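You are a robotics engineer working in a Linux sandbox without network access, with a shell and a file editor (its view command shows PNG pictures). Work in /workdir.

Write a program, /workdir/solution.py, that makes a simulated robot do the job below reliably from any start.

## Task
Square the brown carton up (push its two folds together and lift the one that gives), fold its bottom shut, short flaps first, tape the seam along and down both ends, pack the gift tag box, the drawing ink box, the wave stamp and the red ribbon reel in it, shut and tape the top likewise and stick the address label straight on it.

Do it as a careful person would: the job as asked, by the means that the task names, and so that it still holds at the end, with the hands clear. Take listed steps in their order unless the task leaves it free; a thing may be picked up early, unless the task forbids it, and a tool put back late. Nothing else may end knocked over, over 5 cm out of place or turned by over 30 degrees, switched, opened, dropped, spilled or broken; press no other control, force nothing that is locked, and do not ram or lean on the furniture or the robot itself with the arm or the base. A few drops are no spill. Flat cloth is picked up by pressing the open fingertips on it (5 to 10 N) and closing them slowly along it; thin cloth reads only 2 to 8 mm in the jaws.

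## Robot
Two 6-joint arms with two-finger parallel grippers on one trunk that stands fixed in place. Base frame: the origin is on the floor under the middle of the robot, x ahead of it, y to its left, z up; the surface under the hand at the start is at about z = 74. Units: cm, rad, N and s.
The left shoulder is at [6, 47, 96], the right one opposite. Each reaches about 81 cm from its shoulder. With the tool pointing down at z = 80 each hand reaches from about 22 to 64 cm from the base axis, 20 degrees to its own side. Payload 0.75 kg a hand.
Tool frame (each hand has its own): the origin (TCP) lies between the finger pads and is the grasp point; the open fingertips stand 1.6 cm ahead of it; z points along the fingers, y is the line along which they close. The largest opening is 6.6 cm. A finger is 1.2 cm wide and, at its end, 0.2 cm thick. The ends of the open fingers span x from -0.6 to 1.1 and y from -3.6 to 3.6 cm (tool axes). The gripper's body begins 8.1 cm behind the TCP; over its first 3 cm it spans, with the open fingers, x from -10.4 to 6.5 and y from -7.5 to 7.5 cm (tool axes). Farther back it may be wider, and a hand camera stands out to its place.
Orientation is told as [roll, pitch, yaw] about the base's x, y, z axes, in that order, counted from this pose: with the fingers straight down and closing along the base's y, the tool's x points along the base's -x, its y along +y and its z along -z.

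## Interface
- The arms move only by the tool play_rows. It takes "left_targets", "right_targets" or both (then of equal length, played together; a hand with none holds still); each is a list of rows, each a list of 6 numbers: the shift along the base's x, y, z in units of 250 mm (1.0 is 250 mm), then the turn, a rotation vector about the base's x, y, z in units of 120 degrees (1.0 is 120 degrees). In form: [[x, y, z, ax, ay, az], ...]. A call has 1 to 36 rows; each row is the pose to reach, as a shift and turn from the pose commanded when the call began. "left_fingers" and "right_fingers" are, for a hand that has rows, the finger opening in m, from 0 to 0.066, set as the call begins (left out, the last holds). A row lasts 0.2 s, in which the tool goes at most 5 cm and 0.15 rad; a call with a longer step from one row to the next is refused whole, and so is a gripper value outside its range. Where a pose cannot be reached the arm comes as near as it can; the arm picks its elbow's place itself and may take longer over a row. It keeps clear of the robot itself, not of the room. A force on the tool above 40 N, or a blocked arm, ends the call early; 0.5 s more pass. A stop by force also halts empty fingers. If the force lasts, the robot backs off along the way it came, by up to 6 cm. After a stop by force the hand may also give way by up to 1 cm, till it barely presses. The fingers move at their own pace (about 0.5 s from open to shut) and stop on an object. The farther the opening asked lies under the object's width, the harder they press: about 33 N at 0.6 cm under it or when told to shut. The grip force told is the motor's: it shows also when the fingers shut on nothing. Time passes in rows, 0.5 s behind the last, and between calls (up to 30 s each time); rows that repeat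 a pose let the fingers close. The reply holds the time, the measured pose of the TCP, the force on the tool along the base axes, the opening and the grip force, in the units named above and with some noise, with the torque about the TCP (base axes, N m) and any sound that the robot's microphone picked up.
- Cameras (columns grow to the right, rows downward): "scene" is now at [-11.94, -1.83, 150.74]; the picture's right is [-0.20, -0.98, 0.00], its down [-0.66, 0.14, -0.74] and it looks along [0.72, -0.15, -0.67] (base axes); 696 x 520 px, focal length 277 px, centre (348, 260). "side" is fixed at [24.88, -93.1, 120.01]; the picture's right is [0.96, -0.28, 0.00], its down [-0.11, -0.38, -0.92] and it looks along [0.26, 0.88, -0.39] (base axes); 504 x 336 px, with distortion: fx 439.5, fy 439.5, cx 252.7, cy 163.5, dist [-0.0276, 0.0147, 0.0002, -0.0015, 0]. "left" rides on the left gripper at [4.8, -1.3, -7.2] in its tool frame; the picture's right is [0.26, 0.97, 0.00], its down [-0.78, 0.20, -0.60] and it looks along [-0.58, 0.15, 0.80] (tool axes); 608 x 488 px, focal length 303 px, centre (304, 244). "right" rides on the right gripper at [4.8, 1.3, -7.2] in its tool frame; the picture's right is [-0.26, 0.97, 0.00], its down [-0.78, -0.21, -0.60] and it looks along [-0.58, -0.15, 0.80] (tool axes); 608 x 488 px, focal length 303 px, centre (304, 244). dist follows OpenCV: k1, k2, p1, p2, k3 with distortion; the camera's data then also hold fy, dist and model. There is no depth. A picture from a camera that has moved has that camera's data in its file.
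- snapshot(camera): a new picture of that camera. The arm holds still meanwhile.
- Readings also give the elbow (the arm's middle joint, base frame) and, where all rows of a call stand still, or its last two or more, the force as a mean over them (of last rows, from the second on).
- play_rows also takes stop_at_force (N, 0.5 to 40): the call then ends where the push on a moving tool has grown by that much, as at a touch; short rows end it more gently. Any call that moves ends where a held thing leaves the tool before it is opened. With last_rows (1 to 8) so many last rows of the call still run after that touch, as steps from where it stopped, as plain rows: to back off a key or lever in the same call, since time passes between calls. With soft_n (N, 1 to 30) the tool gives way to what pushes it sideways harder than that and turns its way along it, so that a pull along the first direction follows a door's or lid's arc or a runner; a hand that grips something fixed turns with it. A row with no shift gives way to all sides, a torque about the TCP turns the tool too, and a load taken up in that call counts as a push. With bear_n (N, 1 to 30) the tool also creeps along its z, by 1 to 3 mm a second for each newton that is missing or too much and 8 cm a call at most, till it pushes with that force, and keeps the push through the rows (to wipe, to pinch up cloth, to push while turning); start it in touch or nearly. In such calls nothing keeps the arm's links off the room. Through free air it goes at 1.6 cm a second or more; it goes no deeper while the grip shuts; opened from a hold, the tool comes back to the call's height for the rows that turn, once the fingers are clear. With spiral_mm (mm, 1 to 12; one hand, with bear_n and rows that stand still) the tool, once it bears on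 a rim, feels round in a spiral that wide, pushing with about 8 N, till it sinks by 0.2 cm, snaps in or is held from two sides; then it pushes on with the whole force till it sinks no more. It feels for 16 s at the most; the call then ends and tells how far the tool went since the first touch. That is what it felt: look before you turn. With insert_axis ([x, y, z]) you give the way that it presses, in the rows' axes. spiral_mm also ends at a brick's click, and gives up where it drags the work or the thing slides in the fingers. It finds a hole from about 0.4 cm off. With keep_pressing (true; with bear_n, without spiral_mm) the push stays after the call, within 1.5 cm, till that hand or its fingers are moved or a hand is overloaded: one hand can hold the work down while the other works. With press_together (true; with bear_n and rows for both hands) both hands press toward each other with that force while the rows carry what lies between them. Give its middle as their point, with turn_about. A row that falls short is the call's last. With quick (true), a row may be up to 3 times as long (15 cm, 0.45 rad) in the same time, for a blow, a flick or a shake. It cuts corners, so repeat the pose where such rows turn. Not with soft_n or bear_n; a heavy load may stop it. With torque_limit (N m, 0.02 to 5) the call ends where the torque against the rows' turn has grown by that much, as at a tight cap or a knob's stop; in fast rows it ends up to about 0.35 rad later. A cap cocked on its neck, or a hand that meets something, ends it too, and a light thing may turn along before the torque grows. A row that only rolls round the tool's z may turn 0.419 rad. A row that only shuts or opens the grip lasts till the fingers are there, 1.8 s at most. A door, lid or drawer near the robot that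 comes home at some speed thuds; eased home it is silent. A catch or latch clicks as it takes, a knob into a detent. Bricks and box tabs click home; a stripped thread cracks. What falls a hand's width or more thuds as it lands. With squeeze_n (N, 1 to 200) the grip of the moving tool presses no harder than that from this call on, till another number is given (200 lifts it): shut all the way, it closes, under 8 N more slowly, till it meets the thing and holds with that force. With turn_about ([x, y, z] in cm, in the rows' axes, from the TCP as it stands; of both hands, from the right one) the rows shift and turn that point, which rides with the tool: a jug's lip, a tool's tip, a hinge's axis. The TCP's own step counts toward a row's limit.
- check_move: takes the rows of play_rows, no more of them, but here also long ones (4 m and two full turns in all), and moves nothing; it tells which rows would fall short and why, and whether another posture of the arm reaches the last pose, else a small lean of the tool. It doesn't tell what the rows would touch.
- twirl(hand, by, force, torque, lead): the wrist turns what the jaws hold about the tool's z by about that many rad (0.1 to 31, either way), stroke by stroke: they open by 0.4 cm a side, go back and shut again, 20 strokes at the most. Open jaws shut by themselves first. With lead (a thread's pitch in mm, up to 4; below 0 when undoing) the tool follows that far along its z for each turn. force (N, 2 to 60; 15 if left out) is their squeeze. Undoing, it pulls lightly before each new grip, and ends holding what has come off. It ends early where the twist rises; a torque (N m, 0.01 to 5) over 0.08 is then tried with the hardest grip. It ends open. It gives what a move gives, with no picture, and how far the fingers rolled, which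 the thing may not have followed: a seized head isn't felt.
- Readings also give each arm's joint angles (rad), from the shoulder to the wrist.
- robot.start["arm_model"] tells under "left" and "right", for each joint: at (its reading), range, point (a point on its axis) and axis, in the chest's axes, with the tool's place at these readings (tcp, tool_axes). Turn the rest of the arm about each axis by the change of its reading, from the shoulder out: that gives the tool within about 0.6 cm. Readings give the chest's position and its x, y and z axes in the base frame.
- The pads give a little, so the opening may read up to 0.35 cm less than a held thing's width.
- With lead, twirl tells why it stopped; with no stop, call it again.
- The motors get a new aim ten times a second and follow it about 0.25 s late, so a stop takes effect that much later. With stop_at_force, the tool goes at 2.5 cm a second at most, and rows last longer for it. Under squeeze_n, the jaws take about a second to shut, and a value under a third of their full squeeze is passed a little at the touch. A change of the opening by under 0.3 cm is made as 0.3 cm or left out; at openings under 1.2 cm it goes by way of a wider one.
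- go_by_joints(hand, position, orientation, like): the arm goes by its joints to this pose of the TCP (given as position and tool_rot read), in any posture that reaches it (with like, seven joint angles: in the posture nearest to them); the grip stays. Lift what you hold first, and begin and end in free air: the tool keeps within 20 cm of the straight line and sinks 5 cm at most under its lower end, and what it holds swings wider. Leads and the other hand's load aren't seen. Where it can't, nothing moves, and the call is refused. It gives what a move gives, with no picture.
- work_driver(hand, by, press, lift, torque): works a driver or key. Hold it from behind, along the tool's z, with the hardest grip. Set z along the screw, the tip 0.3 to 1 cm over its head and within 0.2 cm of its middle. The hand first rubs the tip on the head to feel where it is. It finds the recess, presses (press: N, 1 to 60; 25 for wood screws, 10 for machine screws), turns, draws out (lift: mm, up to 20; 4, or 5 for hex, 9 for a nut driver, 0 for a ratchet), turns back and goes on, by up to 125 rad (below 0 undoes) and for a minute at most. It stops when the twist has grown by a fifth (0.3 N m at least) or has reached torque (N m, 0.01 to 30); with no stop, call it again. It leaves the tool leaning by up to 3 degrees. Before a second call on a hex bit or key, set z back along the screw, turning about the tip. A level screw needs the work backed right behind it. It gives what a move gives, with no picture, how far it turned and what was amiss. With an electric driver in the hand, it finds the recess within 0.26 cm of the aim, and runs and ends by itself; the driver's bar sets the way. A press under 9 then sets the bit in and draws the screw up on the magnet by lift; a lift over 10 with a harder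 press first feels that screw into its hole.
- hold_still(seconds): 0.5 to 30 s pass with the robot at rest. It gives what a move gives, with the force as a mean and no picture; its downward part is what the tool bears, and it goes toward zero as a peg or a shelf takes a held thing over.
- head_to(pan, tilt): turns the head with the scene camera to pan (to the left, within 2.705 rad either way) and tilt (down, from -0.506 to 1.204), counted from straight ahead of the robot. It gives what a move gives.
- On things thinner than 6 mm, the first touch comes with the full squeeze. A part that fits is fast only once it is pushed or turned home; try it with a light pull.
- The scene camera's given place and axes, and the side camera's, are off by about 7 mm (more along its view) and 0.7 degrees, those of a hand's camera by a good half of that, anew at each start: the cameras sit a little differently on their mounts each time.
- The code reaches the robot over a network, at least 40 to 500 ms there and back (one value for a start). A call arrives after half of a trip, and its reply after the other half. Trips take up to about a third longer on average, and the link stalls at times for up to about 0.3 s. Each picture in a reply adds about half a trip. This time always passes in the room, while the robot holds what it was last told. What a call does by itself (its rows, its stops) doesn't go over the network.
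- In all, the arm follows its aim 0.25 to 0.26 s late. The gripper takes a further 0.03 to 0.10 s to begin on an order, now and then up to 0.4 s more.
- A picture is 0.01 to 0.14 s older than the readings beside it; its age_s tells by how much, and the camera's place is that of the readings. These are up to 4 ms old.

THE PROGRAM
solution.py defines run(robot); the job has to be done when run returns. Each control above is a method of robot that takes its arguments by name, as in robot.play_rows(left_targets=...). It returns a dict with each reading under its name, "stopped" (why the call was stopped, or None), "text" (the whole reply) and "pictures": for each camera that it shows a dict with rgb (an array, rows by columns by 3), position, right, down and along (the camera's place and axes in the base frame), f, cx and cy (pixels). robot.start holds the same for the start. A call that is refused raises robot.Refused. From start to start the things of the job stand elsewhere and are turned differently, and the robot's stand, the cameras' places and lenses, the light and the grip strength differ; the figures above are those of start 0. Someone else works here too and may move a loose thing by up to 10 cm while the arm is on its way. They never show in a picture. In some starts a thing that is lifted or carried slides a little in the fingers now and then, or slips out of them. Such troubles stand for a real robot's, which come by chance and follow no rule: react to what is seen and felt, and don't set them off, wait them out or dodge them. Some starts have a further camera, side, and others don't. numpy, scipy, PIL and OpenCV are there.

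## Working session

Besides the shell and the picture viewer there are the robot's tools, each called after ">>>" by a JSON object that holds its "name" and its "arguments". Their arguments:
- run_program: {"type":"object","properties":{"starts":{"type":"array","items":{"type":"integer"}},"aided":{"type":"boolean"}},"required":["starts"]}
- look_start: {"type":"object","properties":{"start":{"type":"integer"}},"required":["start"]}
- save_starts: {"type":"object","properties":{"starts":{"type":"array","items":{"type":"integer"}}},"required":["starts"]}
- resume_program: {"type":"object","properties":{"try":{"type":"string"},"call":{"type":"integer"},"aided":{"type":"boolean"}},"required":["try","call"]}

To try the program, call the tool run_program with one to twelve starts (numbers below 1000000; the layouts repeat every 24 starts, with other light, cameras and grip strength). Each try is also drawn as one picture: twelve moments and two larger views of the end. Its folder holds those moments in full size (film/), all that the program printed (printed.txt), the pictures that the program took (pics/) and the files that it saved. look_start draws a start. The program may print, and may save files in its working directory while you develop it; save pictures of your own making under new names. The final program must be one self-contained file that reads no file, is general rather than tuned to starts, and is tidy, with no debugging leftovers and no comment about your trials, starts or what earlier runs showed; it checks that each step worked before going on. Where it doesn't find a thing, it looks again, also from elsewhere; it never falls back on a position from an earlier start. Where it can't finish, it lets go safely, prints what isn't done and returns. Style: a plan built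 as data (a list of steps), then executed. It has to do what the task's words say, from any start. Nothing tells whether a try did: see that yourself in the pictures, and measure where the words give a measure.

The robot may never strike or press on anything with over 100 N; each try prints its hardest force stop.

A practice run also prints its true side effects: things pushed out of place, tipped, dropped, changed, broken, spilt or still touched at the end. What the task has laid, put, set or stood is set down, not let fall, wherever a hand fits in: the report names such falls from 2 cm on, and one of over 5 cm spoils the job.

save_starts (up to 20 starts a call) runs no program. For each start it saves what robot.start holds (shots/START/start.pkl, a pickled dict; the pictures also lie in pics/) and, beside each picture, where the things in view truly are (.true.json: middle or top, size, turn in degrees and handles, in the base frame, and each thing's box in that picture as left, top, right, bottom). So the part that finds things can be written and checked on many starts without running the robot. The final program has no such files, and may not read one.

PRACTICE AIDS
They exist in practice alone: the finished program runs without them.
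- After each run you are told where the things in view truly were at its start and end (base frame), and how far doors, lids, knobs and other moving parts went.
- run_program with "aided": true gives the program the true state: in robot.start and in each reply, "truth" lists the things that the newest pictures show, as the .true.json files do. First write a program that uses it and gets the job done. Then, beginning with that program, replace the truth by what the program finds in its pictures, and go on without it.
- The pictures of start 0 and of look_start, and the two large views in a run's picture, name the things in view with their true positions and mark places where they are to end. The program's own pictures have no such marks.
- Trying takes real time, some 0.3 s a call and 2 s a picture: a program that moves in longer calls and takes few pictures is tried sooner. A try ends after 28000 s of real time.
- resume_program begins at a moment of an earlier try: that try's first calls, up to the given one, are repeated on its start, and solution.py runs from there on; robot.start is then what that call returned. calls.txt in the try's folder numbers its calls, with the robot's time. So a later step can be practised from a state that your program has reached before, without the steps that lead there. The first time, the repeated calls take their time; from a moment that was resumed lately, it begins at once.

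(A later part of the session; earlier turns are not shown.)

```bash
cd /workdir; cat src/b_arms.py src/e_job.py
```

```text
# ---------------------------------------------------------------- the arms

HANDS = ('left', 'right')
OTHER = {'left': 'right', 'right': 'left'}
UPPER_ARM, FOREARM, WRIST, ELBOW_BEND = 30.594, 30.0, 20.0, 0.1974
LOW_STOPS = vec(-3.054, -1.815, 0.62, -3.054, -1.832, -3.054)
HIGH_STOPS = vec(3.054, 1.2217, 3.106, 3.054, 2.199, 3.054)
TRAILING = vec(1.5, 10, 7, 3, 3, 4) / 1000
STIFFNESS = vec(86, 270, 225, 35, 75, 20) * 100
WIDEST, REACH = 6.6, 59.3
HAND_HULL = np.vstack([cuboid((0,), (-3.6, 3.6), (TIP,)), cuboid((-2.2, 2.2), (-8, 8), (-6.5, -9.5)),
                       cuboid((6.5,), (-3, 3), (-7, -9)), cuboid((-10.4,), (-2.5, 2.5), (-10, -13.5)),
                       cuboid((-3, 3), (-3, 3), (-WRIST,))])


class Slipped(Trouble):
    """What the fingers held has left them."""


class Arm:
    """One arm's kinematics, its latest readings and what it has been told.

    A pose is (TCP, tool axes).  misread: what has to be added to the joints' readings; offset: how far the hand has been
    seen off besides; load: the corners of what is held; bearing: where pushes act; the last two in the tool's axes.
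    """

    def __init__(self, name):
        self.name, self.sense = name, -1.0 if name == 'left' else 1.0
        self.shoulder = vec(6, -47 * self.sense, 96)
        self.pose = self.goal = self.sent = self.joints = self.aimed = self.force = self.width = self.squeeze = None
        self.trim = self.push = self.offset = self.bearing = NONE
        self.lag = self.misread = np.zeros(6)
        self.load = None

    def read(self, reply):
        self.joints = np.delete(vec(*reply[f'{self.name}_joint angles']), 2) + self.misread
        self.pose = self.chain(self.joints)[0]
        self.force = vec(*reply[f'{self.name}_contact_force'])
        self.width, self.squeeze = reply[f'{self.name}_gripper_width'], reply[f'{self.name}_grasp_force']

    def room(self, joints):
        """The least distance from the joints' stops."""
        return float(np.minimum(joints - self.misread - LOW_STOPS, HIGH_STOPS - joints + self.misread).min())

    def as_read(self, joints):
        """The pose that the robot takes these true joint angles for."""
        return self.chain(joints - self.misread)[0]

    def rest(self):
        """Take the measured pose for the commanded one."""
        self.goal, self.sent, self.aimed = self.pose, self.as_read(self.joints), self.joints
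        self.trim = self.push = NONE

    def seen_off(self, by):
        """The hand has been seen so far from where it was thought to be; this holds till it travels elsewhere."""
        self.offset, self.shoulder = self.offset + by, self.shoulder + by
        self.pose, self.goal, self.sent = (shifted(pose, by) for pose in (self.pose, self.goal, self.sent))

    def catch_up(self, free):
        """Trim the command by what the hand is off its goal along these base axes."""
        trim = self.trim + 0.8 * np.clip(self.goal[0] - self.pose[0], -1.5, 1.5) * free
        self.trim = trim * 3 / max(3, norm(trim))

    def chain(self, joints):
        """The pose, the elbow, the wrist and the axes of the six joints."""
        waist = rot_z(self.sense * joints[0])
        elbow = self.shoulder + waist @ rot_y(joints[1] + ELBOW_BEND)[:, 2] * UPPER_ARM
        forearm = waist @ rot_y(joints[1] + joints[2])
        wrist = elbow + forearm[:, 2] * FOREARM
        rolled = forearm @ rot_z(self.sense * joints[3])
        axes = rolled @ rot_y(joints[4]) @ rot_z(self.sense * joints[5])
        pins = [self.sense * UP, waist[:, 1], waist[:, 1], self.sense * forearm[:, 2], rolled[:, 1], self.sense * axes[:, 2]]
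        return (wrist + axes[:, 2] * WRIST, axes), elbow, wrist, np.array(pins)

    def postures(self, pose):
        """Both sets of joint angles that give a pose, whatever the joints' stops."""
        x, y, z = pose[0] - pose[1][:, 2] * WRIST - self.shoulder
        span = math.sqrt(x * x + y * y + z * z)
        if not 5 < span < UPPER_ARM + FOREARM - 0.01:
            return []
        waist, slope = math.atan2(y, x), math.atan2(math.hypot(x, y), z)
        upper = slope - math.acos((UPPER_ARM ** 2 + span ** 2 - FOREARM ** 2) / (2 * UPPER_ARM * span)) - ELBOW_BEND
        fore = slope + math.acos((FOREARM ** 2 + span ** 2 - UPPER_ARM ** 2) / (2 * FOREARM * span))
        m = (rot_z(waist) @ rot_y(fore)).T @ pose[1]
        bend = math.acos(min(1.0, max(-1.0, m[2, 2])))
        return [vec(self.sense * waist, upper, fore - upper, self.sense * math.atan2(k * m[1, 2], k * m[0, 2]),
                    k * bend, self.sense * math.atan2(k * m[2, 1], -k * m[2, 0])) for k in (1, -1)]

    def nearest(self, pose, joints):
        return min(self.postures(pose), key=lambda q: abs(q - joints)[3:5].sum(), default=None)

    def room_along(self, joints, path):
        """The least distance from the joints' stops and from a straight wrist along a path; below 0 if it is not possible."""
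        room, last = self.room(joints), path[0]
        for pose in path[1:]:
            distance, angle = gap(last, pose)
            for part in between(last, pose, math.ceil(max(distance / 4, angle / 0.15, 1))):
                following = self.nearest(part, joints)
                if following is None or abs(following - joints).max() > 0.9:
                    return -1.0
                joints, room = following, min(room, self.room(following), abs(following[4]) - 0.1)
            last = pose
        return room

    def posture_for(self, path):
        """The room along a path and the joint angles to begin it with."""
        options = [(self.room_along(q, path), q) for q in self.postures(path[0])]
        return max(options, key=lambda o: min(o[0], 0.25) + 0.1 * (o[1][4] > 0) * (o[0] > 0.05), default=(-1.0, None))

    def span(self, pose):
        """How far from the shoulder the wrist is at a pose."""
        return norm(pose[0] - pose[1][:, 2] * WRIST - self.shoulder)

    def within_reach(self, pose):
        """The pose, drawn in if it is a little too far off."""
        out = pose[0] - pose[1][:, 2] * WRIST - self.shoulder
        return shifted(pose, -unit(out) * np.clip(norm(out) - REACH, 0, 3))

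    def commands(self, path, push):
        """What to command so that the soft joints follow a path and press with a force: (pose, joints' state) a row."""
        lag, last, rows = self.lag, self.aimed, []
        for i, pose in enumerate(path):
            joints = self.nearest(self.within_reach(shifted(pose, self.trim)), last)
            if joints is None or self.room(joints) < min(-0.1, self.room(last) - 1e-6) or abs(joints - last).max() > 0.7:
                raise Trouble(f'the {self.name} arm cannot follow its path at {np.round(pose[0])}')
            lag, last = np.clip(lag + (joints - last) / 0.012, -1, 1), joints
            (tcp, axes), elbow, wrist, pins = self.chain(joints)
            levers = np.cross(pins, tcp - np.array([self.shoulder, self.shoulder, elbow, wrist, wrist, wrist]))
            yielding = (levers + np.cross(pins, axes @ self.bearing)) / STIFFNESS[:, None]
            upper, fore, hand = np.diff([self.shoulder, elbow, wrist, tcp], axis=0) @ np.cross(pins[1], UP) / (30, 30, 20)
            sag = vec(0, 12 * upper + 11 * fore + 3 * hand, 6 * fore + 3 * hand, -0.55 * levers[3, 2], -0.25 * levers[4, 2], 0) / 1000
            force = self.push + (push - self.push) * min(1, (i + 1) / min(len(path), 4))
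            told = np.clip(joints + TRAILING * lag - sag + yielding @ force, LOW_STOPS + self.misread - 0.01, HIGH_STOPS + self.misread + 0.01)
            rows.append((self.as_read(told), (lag, joints)))
        return rows

    def lowest(self, pose=None):
        """The height of the lowest point of hand and load."""
        tcp, axes = pose or self.pose
        return tcp[2] + (np.vstack([HAND_HULL, HAND_HULL if self.load is None else self.load]) @ axes[2]).min()

    def raised(self, pose, floor):
        """The pose lifted till hand and load clear a height, and drawn in if the arm is too short for that."""
        tcp = pose[0] + UP * max(0.0, floor - self.lowest(pose))
        out = tcp - pose[1][:, 2] * WRIST - self.shoulder
        if tcp[2] > pose[0][2] and norm(out) > 58:
            tcp = tcp - unit(at_height(out, 0)) * (norm(out[:2]) - math.sqrt(58 ** 2 - out[2] ** 2))
        return tcp, pose[1]

    def sweep(self, first, last, floor):
        """A path that is straight in the joints but keeps above a height."""
        for count in range(2, 120):
            path = [self.chain(first + (last - first) * i / count)[0] for i in range(count + 1)]
            steps = np.array([gap(a, b) for a, b in zip(path, path[1:])]).max(0)
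            if steps[0] < 4.4 and steps[1] < 0.135 and abs(last - first).max() / count < 0.2:
                break
        return [self.raised(pose, floor) for pose in path[1:]]


class Motion:
    """Moves the two arms along paths."""

    def __init__(self, robot):
        self.robot = robot
        self.left, self.right = Arm('left'), Arm('right')
        self.arms = {'left': self.left, 'right': self.right}
        self.heard = []
        self.read(robot.start)
        for arm in self.arms.values():
            arm.rest()

    def read(self, reply):
        for arm in self.arms.values():
            arm.read(reply)
        self.heard += str(reply.get('heard') or '').replace(',', ' ').split()

    def play(self, paths, fingers=None, push=None, **options):
        """Play one path for each named hand, a pose a row."""
        count = max(map(len, paths.values()))
        paths = {hand: path + path[-1:] * (count - len(path)) for hand, path in paths.items()}
        push = {hand: (push or {}).get(hand, self.arms[hand].push) for hand in paths}
        options.update({f'{hand}_fingers': min(width, WIDEST) / 100 for hand, width in (fingers or {}).items()})
        for _ in range(8):
            paths = self._play_till_stop(paths, push, options)
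            if not paths:
                return
        raise Trouble('the arm stops again and again')

    def _play_till_stop(self, paths, push, options):
        """Returns what is left of the paths after a harmless stop."""
        arms = [self.arms[hand] for hand in paths]
        rows, last = [], [arm.sent for arm in arms]
        for i, row in enumerate(zip(*(arm.commands(paths[arm.name], push[arm.name]) for arm in arms))):
            steps = np.array([gap(a, b[0]) for a, b in zip(last, row)]).max(0)
            parts = math.ceil(max(steps[0] / 4.9, steps[1] / 0.147, 1))
            rows += [(i, poses, [state for _, state in row]) for poses in zip(*(between(a, b[0], parts) for a, b in zip(last, row)))]
            last = rows[-1][1]
        for first in range(0, len(rows), 36):
            chunk = rows[first:first + 36]
            targets = {f'{arm.name}_targets': [[*((poses[k][0] - arm.sent[0]) / 25).tolist(),
                                                *(log_rot(poses[k][1] @ arm.sent[1].T) * 1.5 / math.pi).tolist()]
                                               for _, poses, _ in chunk] for k, arm in enumerate(arms)}
            reply = self.robot.play_rows(**targets, **options)
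            self.read(reply)
            short = [key for key in reply if 'out of reach' in key]
            if reply['stopped'] or short:
                for arm in arms:
                    arm.rest()
                why = reply['stopped'] or short[0]
                if 'left the tool' not in why:
                    raise Trouble(why)
                if any(arm.load is not None and (len(arms) == 1 or f'{arm.name} hand' in why) for arm in arms):
                    raise Slipped(why)
                row = int((re.findall(r'row (\d+)', why) or [1])[0])
                return {hand: path[chunk[min(row, len(chunk)) - 1][0]:] for hand, path in paths.items()}
            for arm, pose, state in zip(arms, *chunk[-1][1:]):
                arm.goal, arm.sent, arm.push = paths[arm.name][chunk[-1][0]], pose, push[arm.name]
                arm.lag, arm.aimed = state
        return None

    def move(self, ways, speed=15.0, spin=0.6, hold=0, **options):
        """Go straight through a pose or a list of poses with each named hand, both in step."""
        ways = {hand: way if isinstance(way, list) else [way] for hand, way in ways.items()}
        paths = {hand: [self.arms[hand].goal] for hand in ways}
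        for k in range(max(map(len, ways.values()))):
            ends = {hand: way[min(k, len(way) - 1)] for hand, way in ways.items()}
            distance, angle = np.array([gap(paths[hand][-1], ends[hand]) for hand in ways]).max(0)
            count = math.ceil(max(distance / speed * 5, angle / spin * 5, 1) - 1e-6)
            for hand in ways:
                paths[hand] += between(paths[hand][-1], ends[hand], count)
        self.play({hand: path[1:] + path[-1:] * hold for hand, path in paths.items()}, **options)

    def shift(self, hand, by, **options):
        self.move({hand: shifted(self.arms[hand].goal, by)}, **options)

    def stay(self, hands, rows=3, **options):
        self.play({hand: [self.arms[hand].goal] * rows for hand in hands}, **options)

    def grip(self, hand, width, rows=4, **options):
        self.stay([hand], rows, fingers={hand: width}, **options)

    def settle(self, *hands, within=0.25, free=(1, 1, 1)):
        """Trim the command till the hands read where they are meant to be, along the base axes in which they are free."""
        for _ in range(3):
            off = [arm for arm in map(self.arms.get, hands) if norm((arm.goal[0] - arm.pose[0]) * free) > within]
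            if not off:
                return
            for arm in off:
                arm.catch_up(free)
            self.stay([arm.name for arm in off], 2)

    def descend(self, hand, pose):
        """Go down to a pose step by step; False, and up again, if something is in the way."""
        arm = self.arms[hand]
        first = arm.goal
        for count, stage in enumerate(between(first, pose, math.ceil(gap(first, pose)[0]))):
            step, before = arm.goal[0][2] - stage[0][2], arm.pose[0][2]
            self.move({hand: stage}, speed=6)
            behind = arm.pose[0][2] - stage[0][2]
            if count == 0:
                arm.trim = arm.trim - UP * np.clip(behind - 0.15, 0, 0.6)
            elif before - arm.pose[0][2] < 0.4 * step and behind > 0.85:
                self.move({hand: first})
                return False
        return True

    def lower(self, hand, pose):
        """Go down to a pose in small steps, but no farther than the hand follows."""
        arm = self.arms[hand]
        for stage in between(arm.goal, pose, math.ceil(gap(arm.goal, pose)[0] / 0.6)):
            before = arm.pose[0][2]
            self.move({hand: stage}, speed=3, hold=1)
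            if before - arm.pose[0][2] < 0.2 and arm.pose[0][2] - stage[0][2] > 0.4:
                return False
        return True

    def feel(self, poses):
        """Lower each hand from above its pose in small steps till it sinks no more; returns how far above the pose it is then."""
        depth = dict.fromkeys(poses, -0.9)
        self.move({hand: shifted(pose, UP * 0.9) for hand, pose in poses.items()}, speed=4, hold=1)
        sinking = list(poses)
        while sinking:
            before = {hand: self.arms[hand].pose[0][2] for hand in sinking}
            for hand in sinking:
                depth[hand] += 0.45
            self.move({hand: shifted(poses[hand], -UP * depth[hand]) for hand in sinking}, speed=2.5, hold=1)
            sinking = [hand for hand in sinking if before[hand] - self.arms[hand].pose[0][2] > 0.15
                       or self.arms[hand].pose[0][2] - self.arms[hand].goal[0][2] < 0.1]
            if max(depth.values()) > 2.6:
                raise Trouble('nothing is felt under the fingers')
        log('felt', *[f'{h} {depth[h]:.1f} {self.arms[h].pose[0][2] - poses[h][0][2]:.2f}' for h in poses])
        return {hand: self.arms[hand].pose[0][2] - pose[0][2] for hand, pose in poses.items()}

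    def press(self, poses, force):
        """Feel for what lies under each hand at its pose and press on it."""
        heights = self.feel(poses)
        for hand, height in heights.items():
            self.arms[hand].seen_off(-UP * height)
        self.move(poses, speed=3, hold=1, push=dict.fromkeys(poses, -UP * force))
        return heights

    def by_joints(self, arm, pose, like):
        joints = arm.nearest(pose, like)
        if joints is None:
            raise Trouble(f'the {arm.name} hand cannot reach {np.round(pose[0])}')
        sent = arm.as_read(joints)
        reply = self.robot.go_by_joints(hand=arm.name, position=(sent[0] - arm.offset).tolist(), orientation=roll_pitch_yaw(sent[1] @ TOOL_DOWN),
                                        like=np.insert(joints - arm.misread, 2, 0).tolist())
        self.read(reply)
        arm.rest()
        if reply['stopped']:
            raise Trouble(reply['stopped'])
        arm.goal, arm.sent, arm.aimed = pose, sent, arm.nearest(pose, arm.joints)

    def take_stock(self):
        """Make sure of what both arms are told, by a small move to a stated pose."""
        for arm in self.arms.values():
            self.by_joints(arm, arm.raised(arm.pose, arm.lowest() + 1), arm.joints)

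    def lift(self, hands, floor, push=None, speed=18.0):
        """Ease off and rise till these hands clear a height."""
        arms = [self.arms[hand] for hand in hands]
        ups = {arm.name: arm.raised(arm.goal, floor) for arm in arms}
        push = {hand: (push or {}).get(hand, NONE) for hand in hands}
        if any(gap(ups[arm.name], arm.goal)[0] > 0.2 or norm(arm.push - push[arm.name]) > 0 for arm in arms):
            self.move(ups, speed, push=push)

    def travel(self, ways, floor, fingers=None, speed=15.0, push=None):
        """Up, across above a height and down to the first pose of each way, in a posture that can go on along that way."""
        ways = {hand: way if isinstance(way, list) else [way] for hand, way in ways.items()}
        self.lift(list(ways), floor, push)
        paths = {}
        for hand, way in ways.items():
            arm = self.arms[hand]
            arm.seen_off(-arm.offset)
            arm.trim, above = NONE, arm.raised(way[0], floor)
            room, joints = arm.posture_for([above] + way)
            if room < -0.05:
                raise Trouble(f'the {hand} hand cannot reach {np.round(way[0][0])}')
            present = arm.nearest(arm.goal, arm.joints)
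            if present[4] * joints[4] < 0 or min(abs(present[4]), abs(joints[4])) < 0.12:
                self.lift([hand], floor + 7, push)
                above = arm.raised(above, floor + 7)
                self.by_joints(arm, above, joints)
                paths[hand] = [above]
            else:
                paths[hand] = arm.sweep(present, joints, floor)
        self.play(paths, fingers, push)
        if any(gap(self.arms[hand].goal, way[0])[0] > 0.05 for hand, way in ways.items()):
            self.move({hand: way[0] for hand, way in ways.items()}, speed)


# ---------------------------------------------------------------- looking

HEAD = dict(pan=-0.3, tilt=0.9)
PARK = {'left': (vec(31, 27, 103), aim(-30, 15)), 'right': (vec(34, -52, 103), aim(0, 15))}
LOW_FLOOR = 83.0


def remounted(view, mount):
    """A camera's (eye, axes), shifted and turned on its mount."""
    return view[0] + view[1] @ mount[:3], view[1] @ exp_rot(np.radians(mount[3:]))


def carried(view, first, last):
    """A camera's (eye, axes) after the hand that bears it has gone from one pose to another."""
    turn = last[1] @ first[1].T
    return last[0] + turn @ (view[0] - first[0]), turn @ view[1]


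class Job(Motion):
    """The robot with all that it has found out so far."""

    def __init__(self, robot):
        super().__init__(robot)
        self.table_colours = {}
        self.mounts = dict.fromkeys(('scene', *HANDS), np.zeros(6))
        self.goods, self.held = [replace(goods) for goods in GOODS], dict.fromkeys(HANDS)
        self.edge = self.label = self.gun = self.gun_home = self.gun_grip = self.gun_hold = self.tube = self.box = None
        self.floor = LOW_FLOOR

    def look(self, camera='scene'):
        picture = Picture(self.robot.snapshot(camera=camera)['pictures'][camera], self.table_colours.get(camera))
        self.table_colours[camera] = picture.table
        picture.eye, picture.axes = remounted((picture.eye, picture.axes), self.mounts[camera])
        if camera in HANDS:
            arm = self.arms[camera]
            picture.eye, picture.axes = carried((picture.eye + arm.offset, picture.axes), arm.as_read(arm.joints), arm.pose)
            finger = np.vstack([cuboid((-0.7, 1.2), (-0.4, 0.6), (2.0,)), cuboid((-2.5, 2.6), (-1.2, 4.5), (-5,))]) + vec(0, arm.width / 2, 0)
            picture.hidden_only_by([arm.pose[0] + (finger * (1, side, 1)) @ arm.pose[1].T for side in (1, -1)])
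        if self.edge:
            picture.crop(self.edge)
        return picture

    def park(self, *hands):
        """Take these hands out of the view; one that arrives off its mark is told its pose anew."""
        hands = [hand for hand in hands or HANDS if gap(self.arms[hand].goal, PARK[hand])[0] > 1.5]
        if hands:
            self.travel({hand: PARK[hand] for hand in hands}, self.floor)
        for arm in map(self.arms.get, hands):
            if arm.load is None and gap(arm.pose, arm.goal)[0] > 0.45:
                self.by_joints(arm, arm.goal, arm.joints)


def front_edge(picture):
    """The x at which the table top begins."""
    xs, ys = np.meshgrid(np.arange(20, 46, 0.25), np.arange(-60, 15, 1.0), indexing='ij')
    top = sample(picture.paint('table'), picture.project(np.dstack([xs, ys, np.full_like(xs, TABLE)]))) > 0.5
    begins = np.array([top[i:i + 8].all(0) & ~top[i - 1] for i in range(4, len(top) - 8)])
    votes = np.convolve(begins.sum(1), np.ones(5), 'same')
    if votes.max() < 8:
        raise Trouble("the table's edge is not to be seen")
    return float(xs[4 + votes.argmax(), 0])


def fit_goods(picture, goods, guess, reach):
    turning = goods.period > 15
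    fit = locate(picture, goods.shape, guess, reach, range(0, goods.period, 15), (2, 2, 15 * turning, 0))
    return refine(picture, goods.shape, fit.values, (1, 1, 8 * turning, 0.4), slack=0.7) if picture.eye[2] < 115 else fit


def find_goods(picture, goods, guess, reach):
    fit = fit_goods(picture, goods, guess, reach)
    return fit.values if fit.good else None


def find_gun(picture, guess, reach):
    fit = locate(picture, gun_shape, np.append(guess, GUN_MIDDLE), reach, range(-45, 46, 5), (2, 2, 6, 0))
    if picture.eye[2] < 115:
        fit = refine(picture, gun_shape, fit.values, (1, 1, 4, 0.5), slack=0.8)
    return fit.values[:3] if fit.good else None


def find_label(picture, guess, reach):
    fit = locate(picture, label_shape, guess, reach, range(-45, 46, 5), (2, 2, 8, 0), on_dark=True)
    return fit.values if fit.good and fit.edges > 0.7 else None


def find_flat_carton(picture):
    fit = locate(picture, tube_shape, vec(48, -14, 0, 2, TABLE), 18, range(-50, 51, 5), (2, 2, 6, 0, 0))
    return fit.values if fit.good else None


def views(job):
    """Pictures of the table from one place after the other."""
    job.park()
    yield job.look()
    for hand, x, y in (('left', 42, 10), ('right', 44, -50), ('right', 52, -20), ('left', 50, 20), ('left', 33, 10), ('right', 42, -78)):
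        heading = heading_of(vec(x, y, 0) - job.arms[hand].shoulder)
        job.travel({hand: (vec(x, y, 102), aim(heading, 10))}, job.floor, {hand: WIDEST})
        yield job.look(hand)
        yield job.look()
        job.park()


def survey(job):
    job.edge = job.tube = job.gun = job.label = None
    for goods in job.goods:
        goods.place = None
    for picture in views(job):
        if job.edge is None:
            job.edge = front_edge(picture)
            picture.crop(job.edge)
        if job.tube is None:
            job.tube = find_flat_carton(picture)
        if job.gun is None:
            job.gun = find_gun(picture, vec(44, -52, 5), 16)
        if job.label is None:
            job.label = find_label(picture, vec(61, 9, 0, LABEL_HEIGHT), 12)
        for goods in job.goods:
            if goods.place is None:
                goods.place = find_goods(picture, goods, vec(48, 0, 0, TABLE), 28)
        if all(found is not None for found in (job.tube, job.gun, job.label, *(goods.place for goods in job.goods))):
            return
    raise Trouble('not all things are to be seen')


# ---------------------------------------------------------------- calibration

# The joints read off in patterns that nearly cancel at the fingertips, and a little each by itself.
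MISREADINGS = np.radians([(-1.1, 0, 0, 3.5, 0, 0), (0, 0.4, -0.6, 0, 1.7, 0), (0, 0, 0, 0, 0, 2.2), *np.eye(6)[:3] * 0.35])
# Where the hands look from: x, y, z, heading, tilt.
LOOKOUTS = {'left': [(38, 8, 99, -35, 0), (38, -3, 95, -60, 20), (46, 6, 94, -90, 32), (30, -2, 95, -20, 20)],
            'right': [(38, -28, 99, 45, -5), (32, -24, 96, 0, 15), (46, -42, 95, 90, 25), (44, -12, 95, 55, 10)]}
# The unknowns: the three cameras' mounts, the two arms' misreadings, then the shift and turn of each thing.
MOUNT, MISREAD, THINGS = {'scene': slice(0, 6), 'left': slice(6, 12), 'right': slice(12, 18)}, {'left': slice(18, 24), 'right': slice(24, 30)}, 30


def sight(picture, camera, parts_of, arm=None):
    """A picture, and parts as it shows them if the unknowns have given values.  arm: the one that has carried the camera there."""
    joints, pose = (arm.joints, arm.pose) if arm else (None, None)
    ahead = [((part - picture.eye) @ picture.axes[:, 2]).min() > 3 for _, part in parts_of(np.zeros(60))]

    def shape(unknowns):
        eye, axes = remounted((picture.eye, picture.axes), unknowns[MOUNT[camera]])
        if arm:
            eye, axes = carried((eye, axes), pose, arm.chain(joints + unknowns[MISREAD[camera]] @ MISREADINGS)[0])
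        return [(names, picture.eye + (part - eye) @ axes @ picture.axes.T) for names, part in itertools.compress(parts_of(unknowns), ahead)]
    return picture, shape


def calibrate(job):
    """Find the things, and from how all cameras see them, how the joints misread and how the cameras sit."""
    job.robot.head_to(**HEAD)
    job.take_stock()
    survey(job)
    things = [(tube_shape, job.tube), (label_shape, job.label)] + [(goods.shape, goods.place) for goods in job.goods]

    def table_top(unknowns):
        return [part for (shape, place), by in zip(things, unknowns[THINGS:].reshape(-1, 3)) for part in shape(np.append(place[:3] + by, place[3:]))]

    job.park()
    sights = [sight(job.look(), 'scene', table_top)]
    for hand, arm in job.arms.items():
        for x, y, z, heading, tilt in LOOKOUTS[hand]:
            job.travel({hand: (vec(x, y, z), aim(heading, tilt))}, LOW_FLOOR + 5, {hand: WIDEST})
            job.stay([hand], 1)
            picture = job.look(hand)
            sights.append(sight(picture, hand, table_top, arm))
        fingers = fingertip_parts(arm.pose, arm.width)
        sights.append(sight(picture, hand, lambda _, parts=fingers: parts))
        job.park()
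    spread = np.r_[0.5, 0.5, 1, 0.5, 0.5, 0.5, np.tile((0.3, 0.3, 0.5, 0.3, 0.3, 0.3), 2), np.ones(12), np.tile((3, 3, 5), len(things))]
    unknowns, shares = adjust(sights, 0 * spread, spread, (8, 6, 5, 4, 3, 2, 1.2, 0.7, 0.4, 0.2))
    for camera in job.mounts:
        job.mounts[camera] = job.mounts[camera] + unknowns[MOUNT[camera]]
    for hand, arm in job.arms.items():
        change = unknowns[MISREAD[hand]] @ MISREADINGS
        arm.misread, arm.joints = arm.misread + change, arm.joints + change
        arm.pose = arm.chain(arm.joints)[0]
    job.take_stock()
    log('calib', *[np.degrees(arm.misread) for arm in job.arms.values()], [round(edges * 100) for edges, _ in shares])
    if np.median([edges for edges, _ in shares]) < 0.6:
        raise Trouble('the pictures do not agree')
    survey(job)
```

```bash
cd /workdir; cat src/f_handling.py src/z_plan.py
```

```text
# ---------------------------------------------------------------- taking and setting down

GUN_GRIP, GUN_CENTRE = vec(4.5, 0, -0.5), vec(9.4, 1.8, 0)
GUN_HULL = np.vstack([cuboid((-6.5, 24.7), (-4.4, 1), (-2.9, 2.9)), drum(12.6, 2.5, 5.3, (-2.9, 2.9), 8)])
GUN_WEIGHT = 4.4
GRASP_CHOICES = ({}, dict(tilts=(-8, 8, 30, 42, 47), beyonds=(-1.8, 1.8)),
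                 dict(tilts=(0, 15, 30, 42, 47), askews=(-32, -24, -14, 14, 24, 32), beyonds=(-1.2, 0, 1.2)))
WORKING_GRIPS, CARRYING_GRIPS = ((42, 180), (47, 180), (36, 180)), ((42, 180), (15, 0), (5, 0))


def hand_points(width):
    fingers = [(x, side * y, TIP - d) for d in np.arange(0, 8.2, 1.35) for side in (1, -1)
               for x in (-0.35 - 0.15 * d, 0.85 + 0.25 * d) for y in (width / 2, width / 2 + 0.2 + 0.4 * d)]
    return np.vstack([fingers, cuboid((-2.2, 2.2), np.linspace(-8, 8, 7), (-7,)), cuboid((4, 6.5), (-3, 0, 3), (-7, -9))])


def obstacles(job, but=None):
    """Upright blocks around what stands on the table: (x, y, yaw), half length, half width, top."""
    blocks = [(goods.place[:3], *(vec(*goods.size[:2]) / 2 * (0.9 if goods.is_round else 1)), TABLE + goods.size[2])
              for goods in job.goods if goods is not but and goods.place is not None]
    blocks += [(job.label[:3], 5.7, 4.0, LABEL_HEIGHT + 0.4), (job.label[:3] + level(job.label[2]) * 3.1, 6.6, 6.1, LABEL_HEIGHT + 0.4)]
    if job.gun is not None:
        blocks.append((job.gun + level(job.gun[2]) * 9 + level(job.gun[2] + 90) * 1.7, 15.7, 6.2, TABLE + 5.8))
    if job.tube is not None:
        blocks.append((job.tube[:3] + level(job.tube[2] - 90) * 7, 12.3, 17.2, TABLE + 1))
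    if job.box is not None:
        blocks.append((vec(*job.box.middle[:2], job.box.heading), LENGTH / 2 + 1, WIDTH / 2 + 2, job.floor - 2))
    return blocks


def clearance(points, blocks):
    least = 9.0
    for (x, y, yaw), half_length, half_width, top in blocks:
        local = (points - vec(x, y, top)) @ yawed(yaw)
        beyond = np.column_stack([abs(local[:, :2]) - (half_length, half_width), local[:, 2]])
        least = min(least, (np.linalg.norm(beyond.clip(0), axis=1) + beyond.max(1).clip(None, 0)).min())
    return least


@dataclass(frozen=True)
class Grasp:
    """askew: how far the hand is turned from the thing's length; beyond: how far beyond its middle the fingertips take it."""
    heading: float
    tilt: float
    askew: float = 0.0
    beyond: float = 0.0

    def pose(self, goods, place):
        ahead = level(self.heading - self.askew) * self.beyond + level(self.heading) * goods.depth / 2 * tand(self.tilt)
        return tip_at(at_height(place, place[3] + goods.size[2] - goods.depth) + ahead, aim(self.heading, self.tilt))


def span(goods, askew):
    """How wide a thing is between fingers that stand askew to it."""
    return goods.size[1] / cosd(askew) + 1.3 * abs(tand(askew))


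def opening_for(goods, askew=0):
    return min(WIDEST, span(goods, askew) + 1.9)


def merit(job, hand, goods, place, grasp):
    """How well a hand can come down around a thing; below 0 if it cannot."""
    pose = grasp.pose(goods, place)
    overhang = abs(grasp.beyond) + goods.size[1] / 2 * abs(tand(grasp.askew)) - goods.size[0] / 2
    room, joints = job.arms[hand].posture_for([shifted(pose, UP * 7), pose])
    if room < 0.04 or span(goods, grasp.askew) > WIDEST - 0.8 or overhang > -0.7:
        return -9.0
    points = pose[0] + hand_points(opening_for(goods, grasp.askew)) @ pose[1].T
    clear = min(clearance(points + UP * rise, obstacles(job, goods)) for rise in (0, 2.5, 5))
    awkward = abs(grasp.tilt - 20) * 0.004 + abs(grasp.askew) * 0.015 + abs(grasp.beyond) * 0.05
    return min(clear - 0.2, 1.0) + min(room, 0.3) * (clear > 0.2) * (joints[4] > 0) - awkward


def best_grasp(job, hand, goods, place, tilts=(20, 8, 30, 42), askews=(0,), beyonds=(0,)):
    """(merit, grasp) of the best way to take a thing."""
    outward = heading_of(place[:3] - job.arms[hand].shoulder)
    grasps = [Grasp(wrap(place[2] + turn + askew), tilt, askew, beyond)
              for turn, tilt, askew, beyond in itertools.product(range(0, 360, goods.period), tilts, askews, beyonds)]
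    return max(((merit(job, hand, goods, place, grasp) - abs(wrap(grasp.heading - outward)) * 0.001, grasp)
                for grasp in grasps if abs(wrap(grasp.heading - outward)) < 125), key=lambda option: option[0])


def without_carton(job, picture):
    """The picture with the carton left out, which is as brown as the stamp."""
    box = job.box
    picture.hide(tube_shape(job.tube) if box is None else box_shape(box.middle[2])(vec(*box.middle[:2], box.heading, box.skew, *box.folds)))
    return picture


def search_goods(job, goods):
    """Look on the table for a thing that is not where it was; it may have tumbled.  False if it is not to be seen."""
    goods.place = None
    taken = obstacles(job)
    for picture in (without_carton(job, picture) for picture in views(job)):
        fits = [(fit_goods(picture, replace(goods, lie=lie), vec(48, y, 0, TABLE), 22), lie) for lie in range(len(goods.lies)) for y in (5, -25, -55, -85)]
        fits = [(fit, lie) for fit, lie in fits if fit.good and fit.edges > 0.65 and clearance(at_height(fit.values, TABLE - 2)[None], taken) > 0]
        log('search', goods.name, *[(lie, np.round(fit.values[:3]).tolist(), round(fit.edges * 100), round(fit.fill * 100)) for fit, lie in fits])
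        if fits:
            fit, goods.lie = max(fits, key=lambda option: option[0].edges + 0.3 * option[0].fill)
            goods.place = np.append(fit.values[:3], TABLE)
            return True
    return False


def know_place(job, goods):
    if goods.place is None and not search_goods(job, goods):
        raise Trouble(f'the {goods.name} is not to be seen')


def look_closely(job, hand, goods):
    """Where the hand's camera sees a thing, or None; if it does not lie as was thought, the other ways are tried."""
    picture = without_carton(job, job.look(hand))
    for reach in (2, 13):
        fit = fit_goods(picture, goods, goods.place, reach)
        if fit.good and fit.edges > 0.75:
            return fit.values
    fits = [fit_goods(picture, replace(goods, lie=lie), goods.place, 13) for lie in range(len(goods.lies))]
    lie = max(range(len(fits)), key=lambda lie: fits[lie].good * (fits[lie].edges + 0.15 * (lie == goods.lie)))
    log('lies', goods.name, lie, [(round(fit.edges * 100), round(fit.fill * 100)) for fit in fits])
    if not fits[lie].good:
        return None
    goods.lie = lie
    return fits[lie].values


def close_in(job, hand, goods, grasp):
    """Bring the open fingers around a thing by the hand's camera; returns the grasp as it then is, or None if the thing is elsewhere."""
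    planned, lie = goods.place, goods.lie
    for first in (True, False):
        place = None if first else find_goods(job.look(hand), goods, goods.place, 3)
        if place is None and (place := look_closely(job, hand, goods)) is None:
            log('lost', goods.name, first)
            goods.place = None
            return None
        goods.place = np.append(place[:3], TABLE)
        turn = 0 if goods.period == 15 else wrap(place[2] + grasp.askew - grasp.heading, goods.period)
        log(goods.name, hand, round(grasp.heading), grasp.tilt, grasp.askew, 'moved', place[:2] - planned[:2], round(turn), 'z', place[3] - 74, 'err', ti(goods.name) and place[:2] - ti(goods.name)[0][:2])
        if norm(place[:2] - planned[:2]) > 4 or abs(turn) > 12 or goods.lie != lie:
            return None
        grasp, place[3] = replace(grasp, heading=grasp.heading + turn), TABLE + np.clip(place[3] - TABLE, -0.4, 0.6)
        pose = grasp.pose(goods, place)
        job.move({hand: shifted(pose, UP * (goods.depth + 1.3))}, speed=8)
        job.settle(hand, within=0.15)
    return grasp if job.descend(hand, pose) else None


def pick(job, hand, goods, **choices):
    """Take a thing from the table; False if this hand cannot get at it."""
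    arm = job.arms[hand]
    for _ in range(5):
        know_place(job, goods)
        worth, grasp = best_grasp(job, hand, goods, goods.place, **choices)
        if worth < -1:
            return False
        pose = grasp.pose(goods, goods.place)
        job.travel({hand: [shifted(pose, UP * 9 - level(grasp.heading) * (6 - grasp.tilt / 10)), pose]}, job.floor, {hand: opening_for(goods, grasp.askew)})
        grasp = close_in(job, hand, goods, grasp)
        if grasp is None:
            continue
        job.grip(hand, 0, 6, squeeze_n=16)
        log('   width', arm.width)
        if not goods.size[1] - 0.65 < arm.width < span(goods, grasp.askew) + 0.35:
            raise Trouble(f'the {goods.name} is not rightly in the fingers ({arm.width} cm)')
        corners = goods.shape(vec(*goods.place[:2], grasp.heading - grasp.askew, TABLE))[0][1]
        arm.load = (corners - arm.pose[0]) @ arm.pose[1]
        job.held[hand], goods.place = (goods, grasp), None
        job.shift(hand, UP * 2.5, speed=6)
        return True
    raise Trouble(f'the {goods.name} does not stay where it is seen')


def check_hold(job, hand):
    if job.arms[hand].width < job.held[hand][0].size[1] - 1:
        raise Slipped(f'the {job.held[hand][0].name} has slipped')


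def put(job, hand, place):
    """Set what a hand holds down on the table."""
    goods, grasp = job.held[hand]
    pose = replace(grasp, heading=place[2] + grasp.askew).pose(goods, place)
    job.travel({hand: [shifted(pose, UP * 2), pose]}, job.floor)
    check_hold(job, hand)
    job.settle(hand, within=0.4)
    job.move({hand: shifted(pose, -UP * 0.15)}, speed=4, hold=1)
    job.arms[hand].load, job.held[hand], goods.place = None, None, place
    job.grip(hand, opening_for(goods, grasp.askew), 3)
    job.shift(hand, UP * (goods.depth + 2), speed=8)


def room_for(job, goods, place):
    body = placed(cuboid(*(np.linspace(-size / 2, size / 2, 4) for size in goods.size[:2]), (-2,)), place, TABLE)
    return min(clearance(body, obstacles(job, goods)), body[:, 0].min() - job.edge)


def drag(job, ways, force):
    """Press with the fingertips at the first pose of each way and drag what is under them along it."""
    job.press({hand: way[0] for hand, way in ways.items()}, force)
    job.move({hand: way[1:] for hand, way in ways.items()}, speed=6, hold=2)
    job.move({hand: shifted(way[-1], UP * 2.5) for hand, way in ways.items()}, speed=8, push=dict.fromkeys(ways, NONE))


def raking_way(goods, place, by, axes):
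    """The fingertips on top of a thing, a little behind its middle so that it does not tip."""
    top = at_height(place, TABLE + goods.size[2] + 0.4) - unit(by) * 1.1 - unit(at_height(axes[:, 2], 0)) * 0.3
    return [tip_at(top + by * share, axes) for share in (0, 0.5, 1)]


def plan_rake(job, goods):
    """The hand, its axes and the shift that bring a thing best within reach."""
    place, options = goods.place, []
    for by in (level(heading) * distance for distance in (5, 8, 12) for heading in range(90, 271, 20)):
        target = place + np.append(by, 0)
        on_table = target[1] <= max(place[1], job.label[1] + 2)
        if not on_table or room_for(job, goods, target) < 0.5 or room_for(job, goods, (place + target) / 2) < -0.5:
            continue
        worth = max(best_grasp(job, hand, goods, target)[0] for hand in HANDS) + 0.5 * abs(unit(by) @ level(place[2]))
        for hand, tilt, turn in itertools.product(HANDS, (28, 38, 46), (0, -25, 25)):
            axes = aim(heading_of(place[:3] - job.arms[hand].shoulder) + turn, tilt)
            way = raking_way(goods, place, by, axes)
            clear = min(clearance(tcp + hand_points(0) @ axes.T, obstacles(job, goods)) for tcp, _ in way)
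            if clear > 0.3 and job.arms[hand].posture_for([shifted(way[0], UP * 6)] + way)[0] > 0.04:
                options.append((worth + min(clear, 1.5) * 0.3 - norm(by) * 0.01 - tilt * 0.003, hand, axes, by))
    if not options:
        raise Trouble(f'no hand can get at the {goods.name}')
    return max(options, key=lambda option: option[0])[1:]


def rake(job, goods):
    """Slide a thing that no hand can take to where one can."""
    hand, axes, by = plan_rake(job, goods)
    planned = goods.place
    way = raking_way(goods, planned, by, axes)
    job.park(OTHER[hand])
    job.travel({hand: [shifted(way[0], UP * 7 - unit(at_height(axes[:, 2], 0)) * 3)] + way}, job.floor, {hand: 5})
    job.settle(hand)
    place = look_closely(job, hand, goods)
    log('rake', goods.name, hand, planned, place, by, ti(goods.name))
    goods.place = None if place is None else np.append(place[:3], TABLE)
    if place is None or norm(place[:2] - planned[:2]) > 4:
        return
    way = raking_way(goods, place, by, axes)
    job.move({hand: shifted(way[0], UP * 2)}, speed=8, fingers={hand: 0})
    job.settle(hand)
    drag(job, {hand: way}, 5)
    goods.place[:2] += by[:2]


def free_place(job, hand, spots):
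    """Of these spots, the first one with room for what a hand holds and where the right hand can take it again."""
    goods, grasp = job.held[hand]
    options = []
    for rank, (x, y) in enumerate(spots):
        outward = heading_of(vec(x, y, 0) - job.arms[hand].shoulder)
        for turn in (0, -35, 35):
            place = vec(x, y, outward + turn, TABLE)
            worth = min(room_for(job, goods, place) - 0.5, merit(job, hand, goods, place, replace(grasp, heading=place[2] + grasp.askew)))
            if worth > 0 and hand == 'left':
                worth = min(worth, best_grasp(job, 'right', goods, place, (20, 30))[0])
            if worth > 0.9:
                return place
            options.append((worth, -rank, turn, place))
    worth, _, _, place = max(options, key=lambda option: option[:3])
    if worth < -0.5:
        raise Trouble(f'there is no room for the {goods.name}')
    return place


def is_aside(job, goods):
    return goods.place is not None and goods.place[1] < -66


def shelf_spots(job):
    return [(job.edge + x, y) for x, y in ((7, -90), (19, -89), (7, -78), (19, -77), (8, -100), (28, -78))]


def set_down(job, hand):
    """The right hand sets what it holds aside; the left one sets it in the middle, for the right one to take."""
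    middle = [(job.edge + x, y) for y in (1, 4, -2, 12) for x in (8, 12, 5, 16, 20)]
    put(job, hand, free_place(job, hand, middle if hand == 'left' else shelf_spots(job)))


def move_one(job, hands, waiting):
    """Move the one of these goods that is best to take; False if none of the hands can take any."""
    for choices in GRASP_CHOICES if 'left' in hands else GRASP_CHOICES[:1]:
        options = [(best_grasp(job, hand, goods, goods.place, **choices)[0], hand, goods) for hand in hands for goods in waiting]
        worth, hand, goods = max(options, key=lambda o: o[0] + 2 * (o[1] == 'right' and o[0] > 0.3))
        if worth > 0.3:
            job.park(OTHER[hand])
            if pick(job, hand, goods, **choices):
                set_down(job, hand)
            return True
    if 'left' in hands:
        rake(job, goods)
    return 'left' in hands


def move_aside(job, hands):
    """Carry the goods out of the carton's way to the right."""
    for _ in range(16):
        for goods in job.goods:
            know_place(job, goods)
        waiting = [goods for goods in job.goods if not is_aside(job, goods)]
        if not waiting or not move_one(job, hands, waiting):
            return
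    raise Trouble('the goods are still in the way')


def gun_way(place, grip):
    """From above the lying gun down to its handle.  grip: the hand's tilt and roll."""
    pose = at_height(place, GUN_MIDDLE) + yawed(place[2]) @ GUN_GRIP, aim(place[2], *grip)
    return [shifted(pose, UP * 8), pose]


def easiest(arm, ways, enough=0.12):
    """The key of the first way that leaves the joints room enough, else of the one that leaves most."""
    return max(ways, key=lambda key: min(arm.posture_for([shifted(ways[key][0], UP * 3)] + ways[key])[0], enough))


def take_gun(job, grips=WORKING_GRIPS, room=0.12):
    arm = job.right
    if arm.load is not None:
        return
    for _ in range(4):
        planned = job.gun
        grip = easiest(arm, {grip: gun_way(planned, grip) for grip in grips}, room)
        job.travel({'right': gun_way(planned, grip)}, job.floor, {'right': 5.5})
        job.gun = find_gun(job.look('right'), planned, 12)
        log('gun', grip, planned, job.gun)
        if job.gun is None:
            job.gun = next((found for picture in views(job) if (found := find_gun(picture, planned, 16)) is not None), planned)
        elif norm(job.gun[:2] - planned[:2]) < 3.5 and abs(job.gun[2] - planned[2]) < 8:
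            break
    else:
        raise Trouble('the tape gun is not to be found')
    pose = gun_way(job.gun, grip)[1]
    job.move({'right': shifted(pose, UP * 3.5)}, speed=10)
    job.settle('right')
    job.move({'right': pose}, speed=6, hold=1)
    job.grip('right', 0, 5, squeeze_n=200)
    if not 1.6 < arm.width < 3.0:
        raise Trouble(f'the tape gun is not rightly in the fingers ({arm.width} cm)')
    if job.gun_home is None:
        job.gun_home = job.gun
    arm.load, job.gun, job.gun_grip = (GUN_HULL - GUN_GRIP) @ aim(0, *grip), None, grip
    job.gun_hold = vec(4.7, 0, 0), aim(0, grip[0] + 4, grip[1])
    job.shift('right', UP * 4, speed=6, push={'right': UP * GUN_WEIGHT})


def lay_gun(job, place):
    """Lay the gun down at a place; turned a little about its middle, if the wrist would have to pass its dead point."""
    places = {turn: place + (yawed(place[2]) - yawed(place[2] + turn)) @ GUN_CENTRE + UP * turn for turn in (0, 5, 10, -5, 15, -10, 20, -15, -20)}
    place = places[easiest(job.right, {turn: gun_way(turned, job.gun_grip) for turn, turned in places.items()})]
    pose = gun_way(place, job.gun_grip)[1]
    job.travel({'right': [shifted(pose, UP * 5), pose]}, job.floor + 1.5, push={'right': UP * GUN_WEIGHT})
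    job.move({'right': shifted(pose, UP * 0.6)}, speed=4, push={'right': NONE}, hold=1)
    job.right.load, job.gun = None, place
    job.grip('right', 5.5)
    job.shift('right', UP * 6 - level(place[2]) * job.gun_grip[0] / 20, speed=8)


def gun_park(job):
    return vec(job.edge + 12, -63, 0)


def park_gun(job):
    take_gun(job, CARRYING_GRIPS, 0.2)
    lay_gun(job, gun_park(job))


def return_gun(job):
    take_gun(job)
    lay_gun(job, job.gun_home)


# ---------------------------------------------------------------- the plan

ATTEMPTS = 4
PLAN = [
    ('find the things and calibrate the arms', calibrate),
    ('move the tape gun aside', park_gun),
    ('move the near goods aside', move_aside, ('right',)),
    ('lay the flat carton out', lay_out_carton),
    ('move the other goods aside', move_aside, HANDS),
    ('square the carton up', square_carton),
    ('stand it on its top flaps', stand_up),
    ('fold the short bottom flaps', fold_short_flaps),
    ('ease the far long bottom flap', ease_far_flap),
    ('fold the near long bottom flap', fold_long_flap, 1, (3.5,) * 4),
    ('fold the far long bottom flap', fold_long_flap, 0, (3.5,) * 4),
    ('tape the bottom', tape_seam),
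    ('lay the tape gun aside', park_gun),
    ('check the bottom tape', check_tape, park_gun),
    ('turn the carton over', turn_over),
    ('spread its long flaps', spread_flaps),
    ('pack the gift tag box', pack, 'gift tag box', 4.7, 2.8, 25, 2),
    ('pack the drawing ink box', pack, 'drawing ink box', 0, -3.7, 0, 0),
    ('pack the wave stamp', pack, 'wave stamp', -4, 2.8, -22, 0),
    ('pack the red ribbon reel', pack, 'red ribbon reel', 0, 3.2, 0, 0),
    ('turn its ends to the hands', turn_round),
    ('fold the short top flaps', fold_short_flaps),
    ('fold the near long top flap', fold_long_flap, 1, (1.8, 2.7, 3.2, 3.5)),
    ('fold the far long top flap', fold_long_flap, 0, (3.5,) * 4),
    ('tape the top', tape_seam),
    ('put the tape gun back', return_gun),
    ('check the top tape', check_tape, return_gun),
    ('slide the carton away from the label feeder', slide_box, -16, -29),
    ('take the address label', take_label),
    ('lay the label on the top', lay_label),
    ('press the label down', press_label),
    ('check the label with the hands clear', check_label),
]


def note_loss(job, hand):
    """What a hand held has slipped out: it is to be looked for."""
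    arm = job.arms[hand]
    if job.held[hand]:
        job.held[hand][0].place = None
    else:
        job.gun = vec(*(arm.pose[0] - gun_axes(job) @ job.gun_hold[0])[:2], heading_of(gun_axes(job)[:, 0]))
    arm.load = job.held[hand] = None


def recover(job):
    """Let go of the carton, bring both hands into free air and set down the goods that they hold."""
    for arm in job.arms.values():
        arm.trim = arm.bearing = NONE
    job.stay(HANDS, 4, push=dict.fromkeys(HANDS, NONE))
    for hand, arm in job.arms.items():
        if arm.load is not None and arm.width < 1.2:
            note_loss(job, hand)
        if arm.load is None and arm.width > 0.1 and arm.squeeze > 4:
            job.grip(hand, arm.width + 1.5)
        if arm.load is None and arm.goal[0][2] < job.floor:
            job.shift(hand, UP * 2 - arm.goal[1][:, 2] * 2, speed=6)
    job.lift(HANDS, job.floor + 2, speed=7)
    job.take_stock()
    for hand in HANDS:
        if job.held[hand]:
            set_down(job, hand)


def leave_off(job):
    if job.right.load is not None:
        return_gun(job)
    job.park()


def attempt(job, what, act, *arguments):
    try:
        act(job, *arguments)
        return True
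    except Exception as trouble:
        print(f'Trouble in "{what}": {trouble}')
        return False


def execute(job, plan):
    for number, step in enumerate(plan):
        for _ in range(ATTEMPTS):
            if attempt(job, *step):
                break
            any(attempt(job, 'recover', recover) for _ in range(ATTEMPTS))
        else:
            attempt(job, 'leave off', leave_off)
            print('Not done:', '; '.join(what for what, *_ in plan[number:]))
            return
    print('All steps are done.')


def run(robot):
    execute(Job(robot), PLAN)
```

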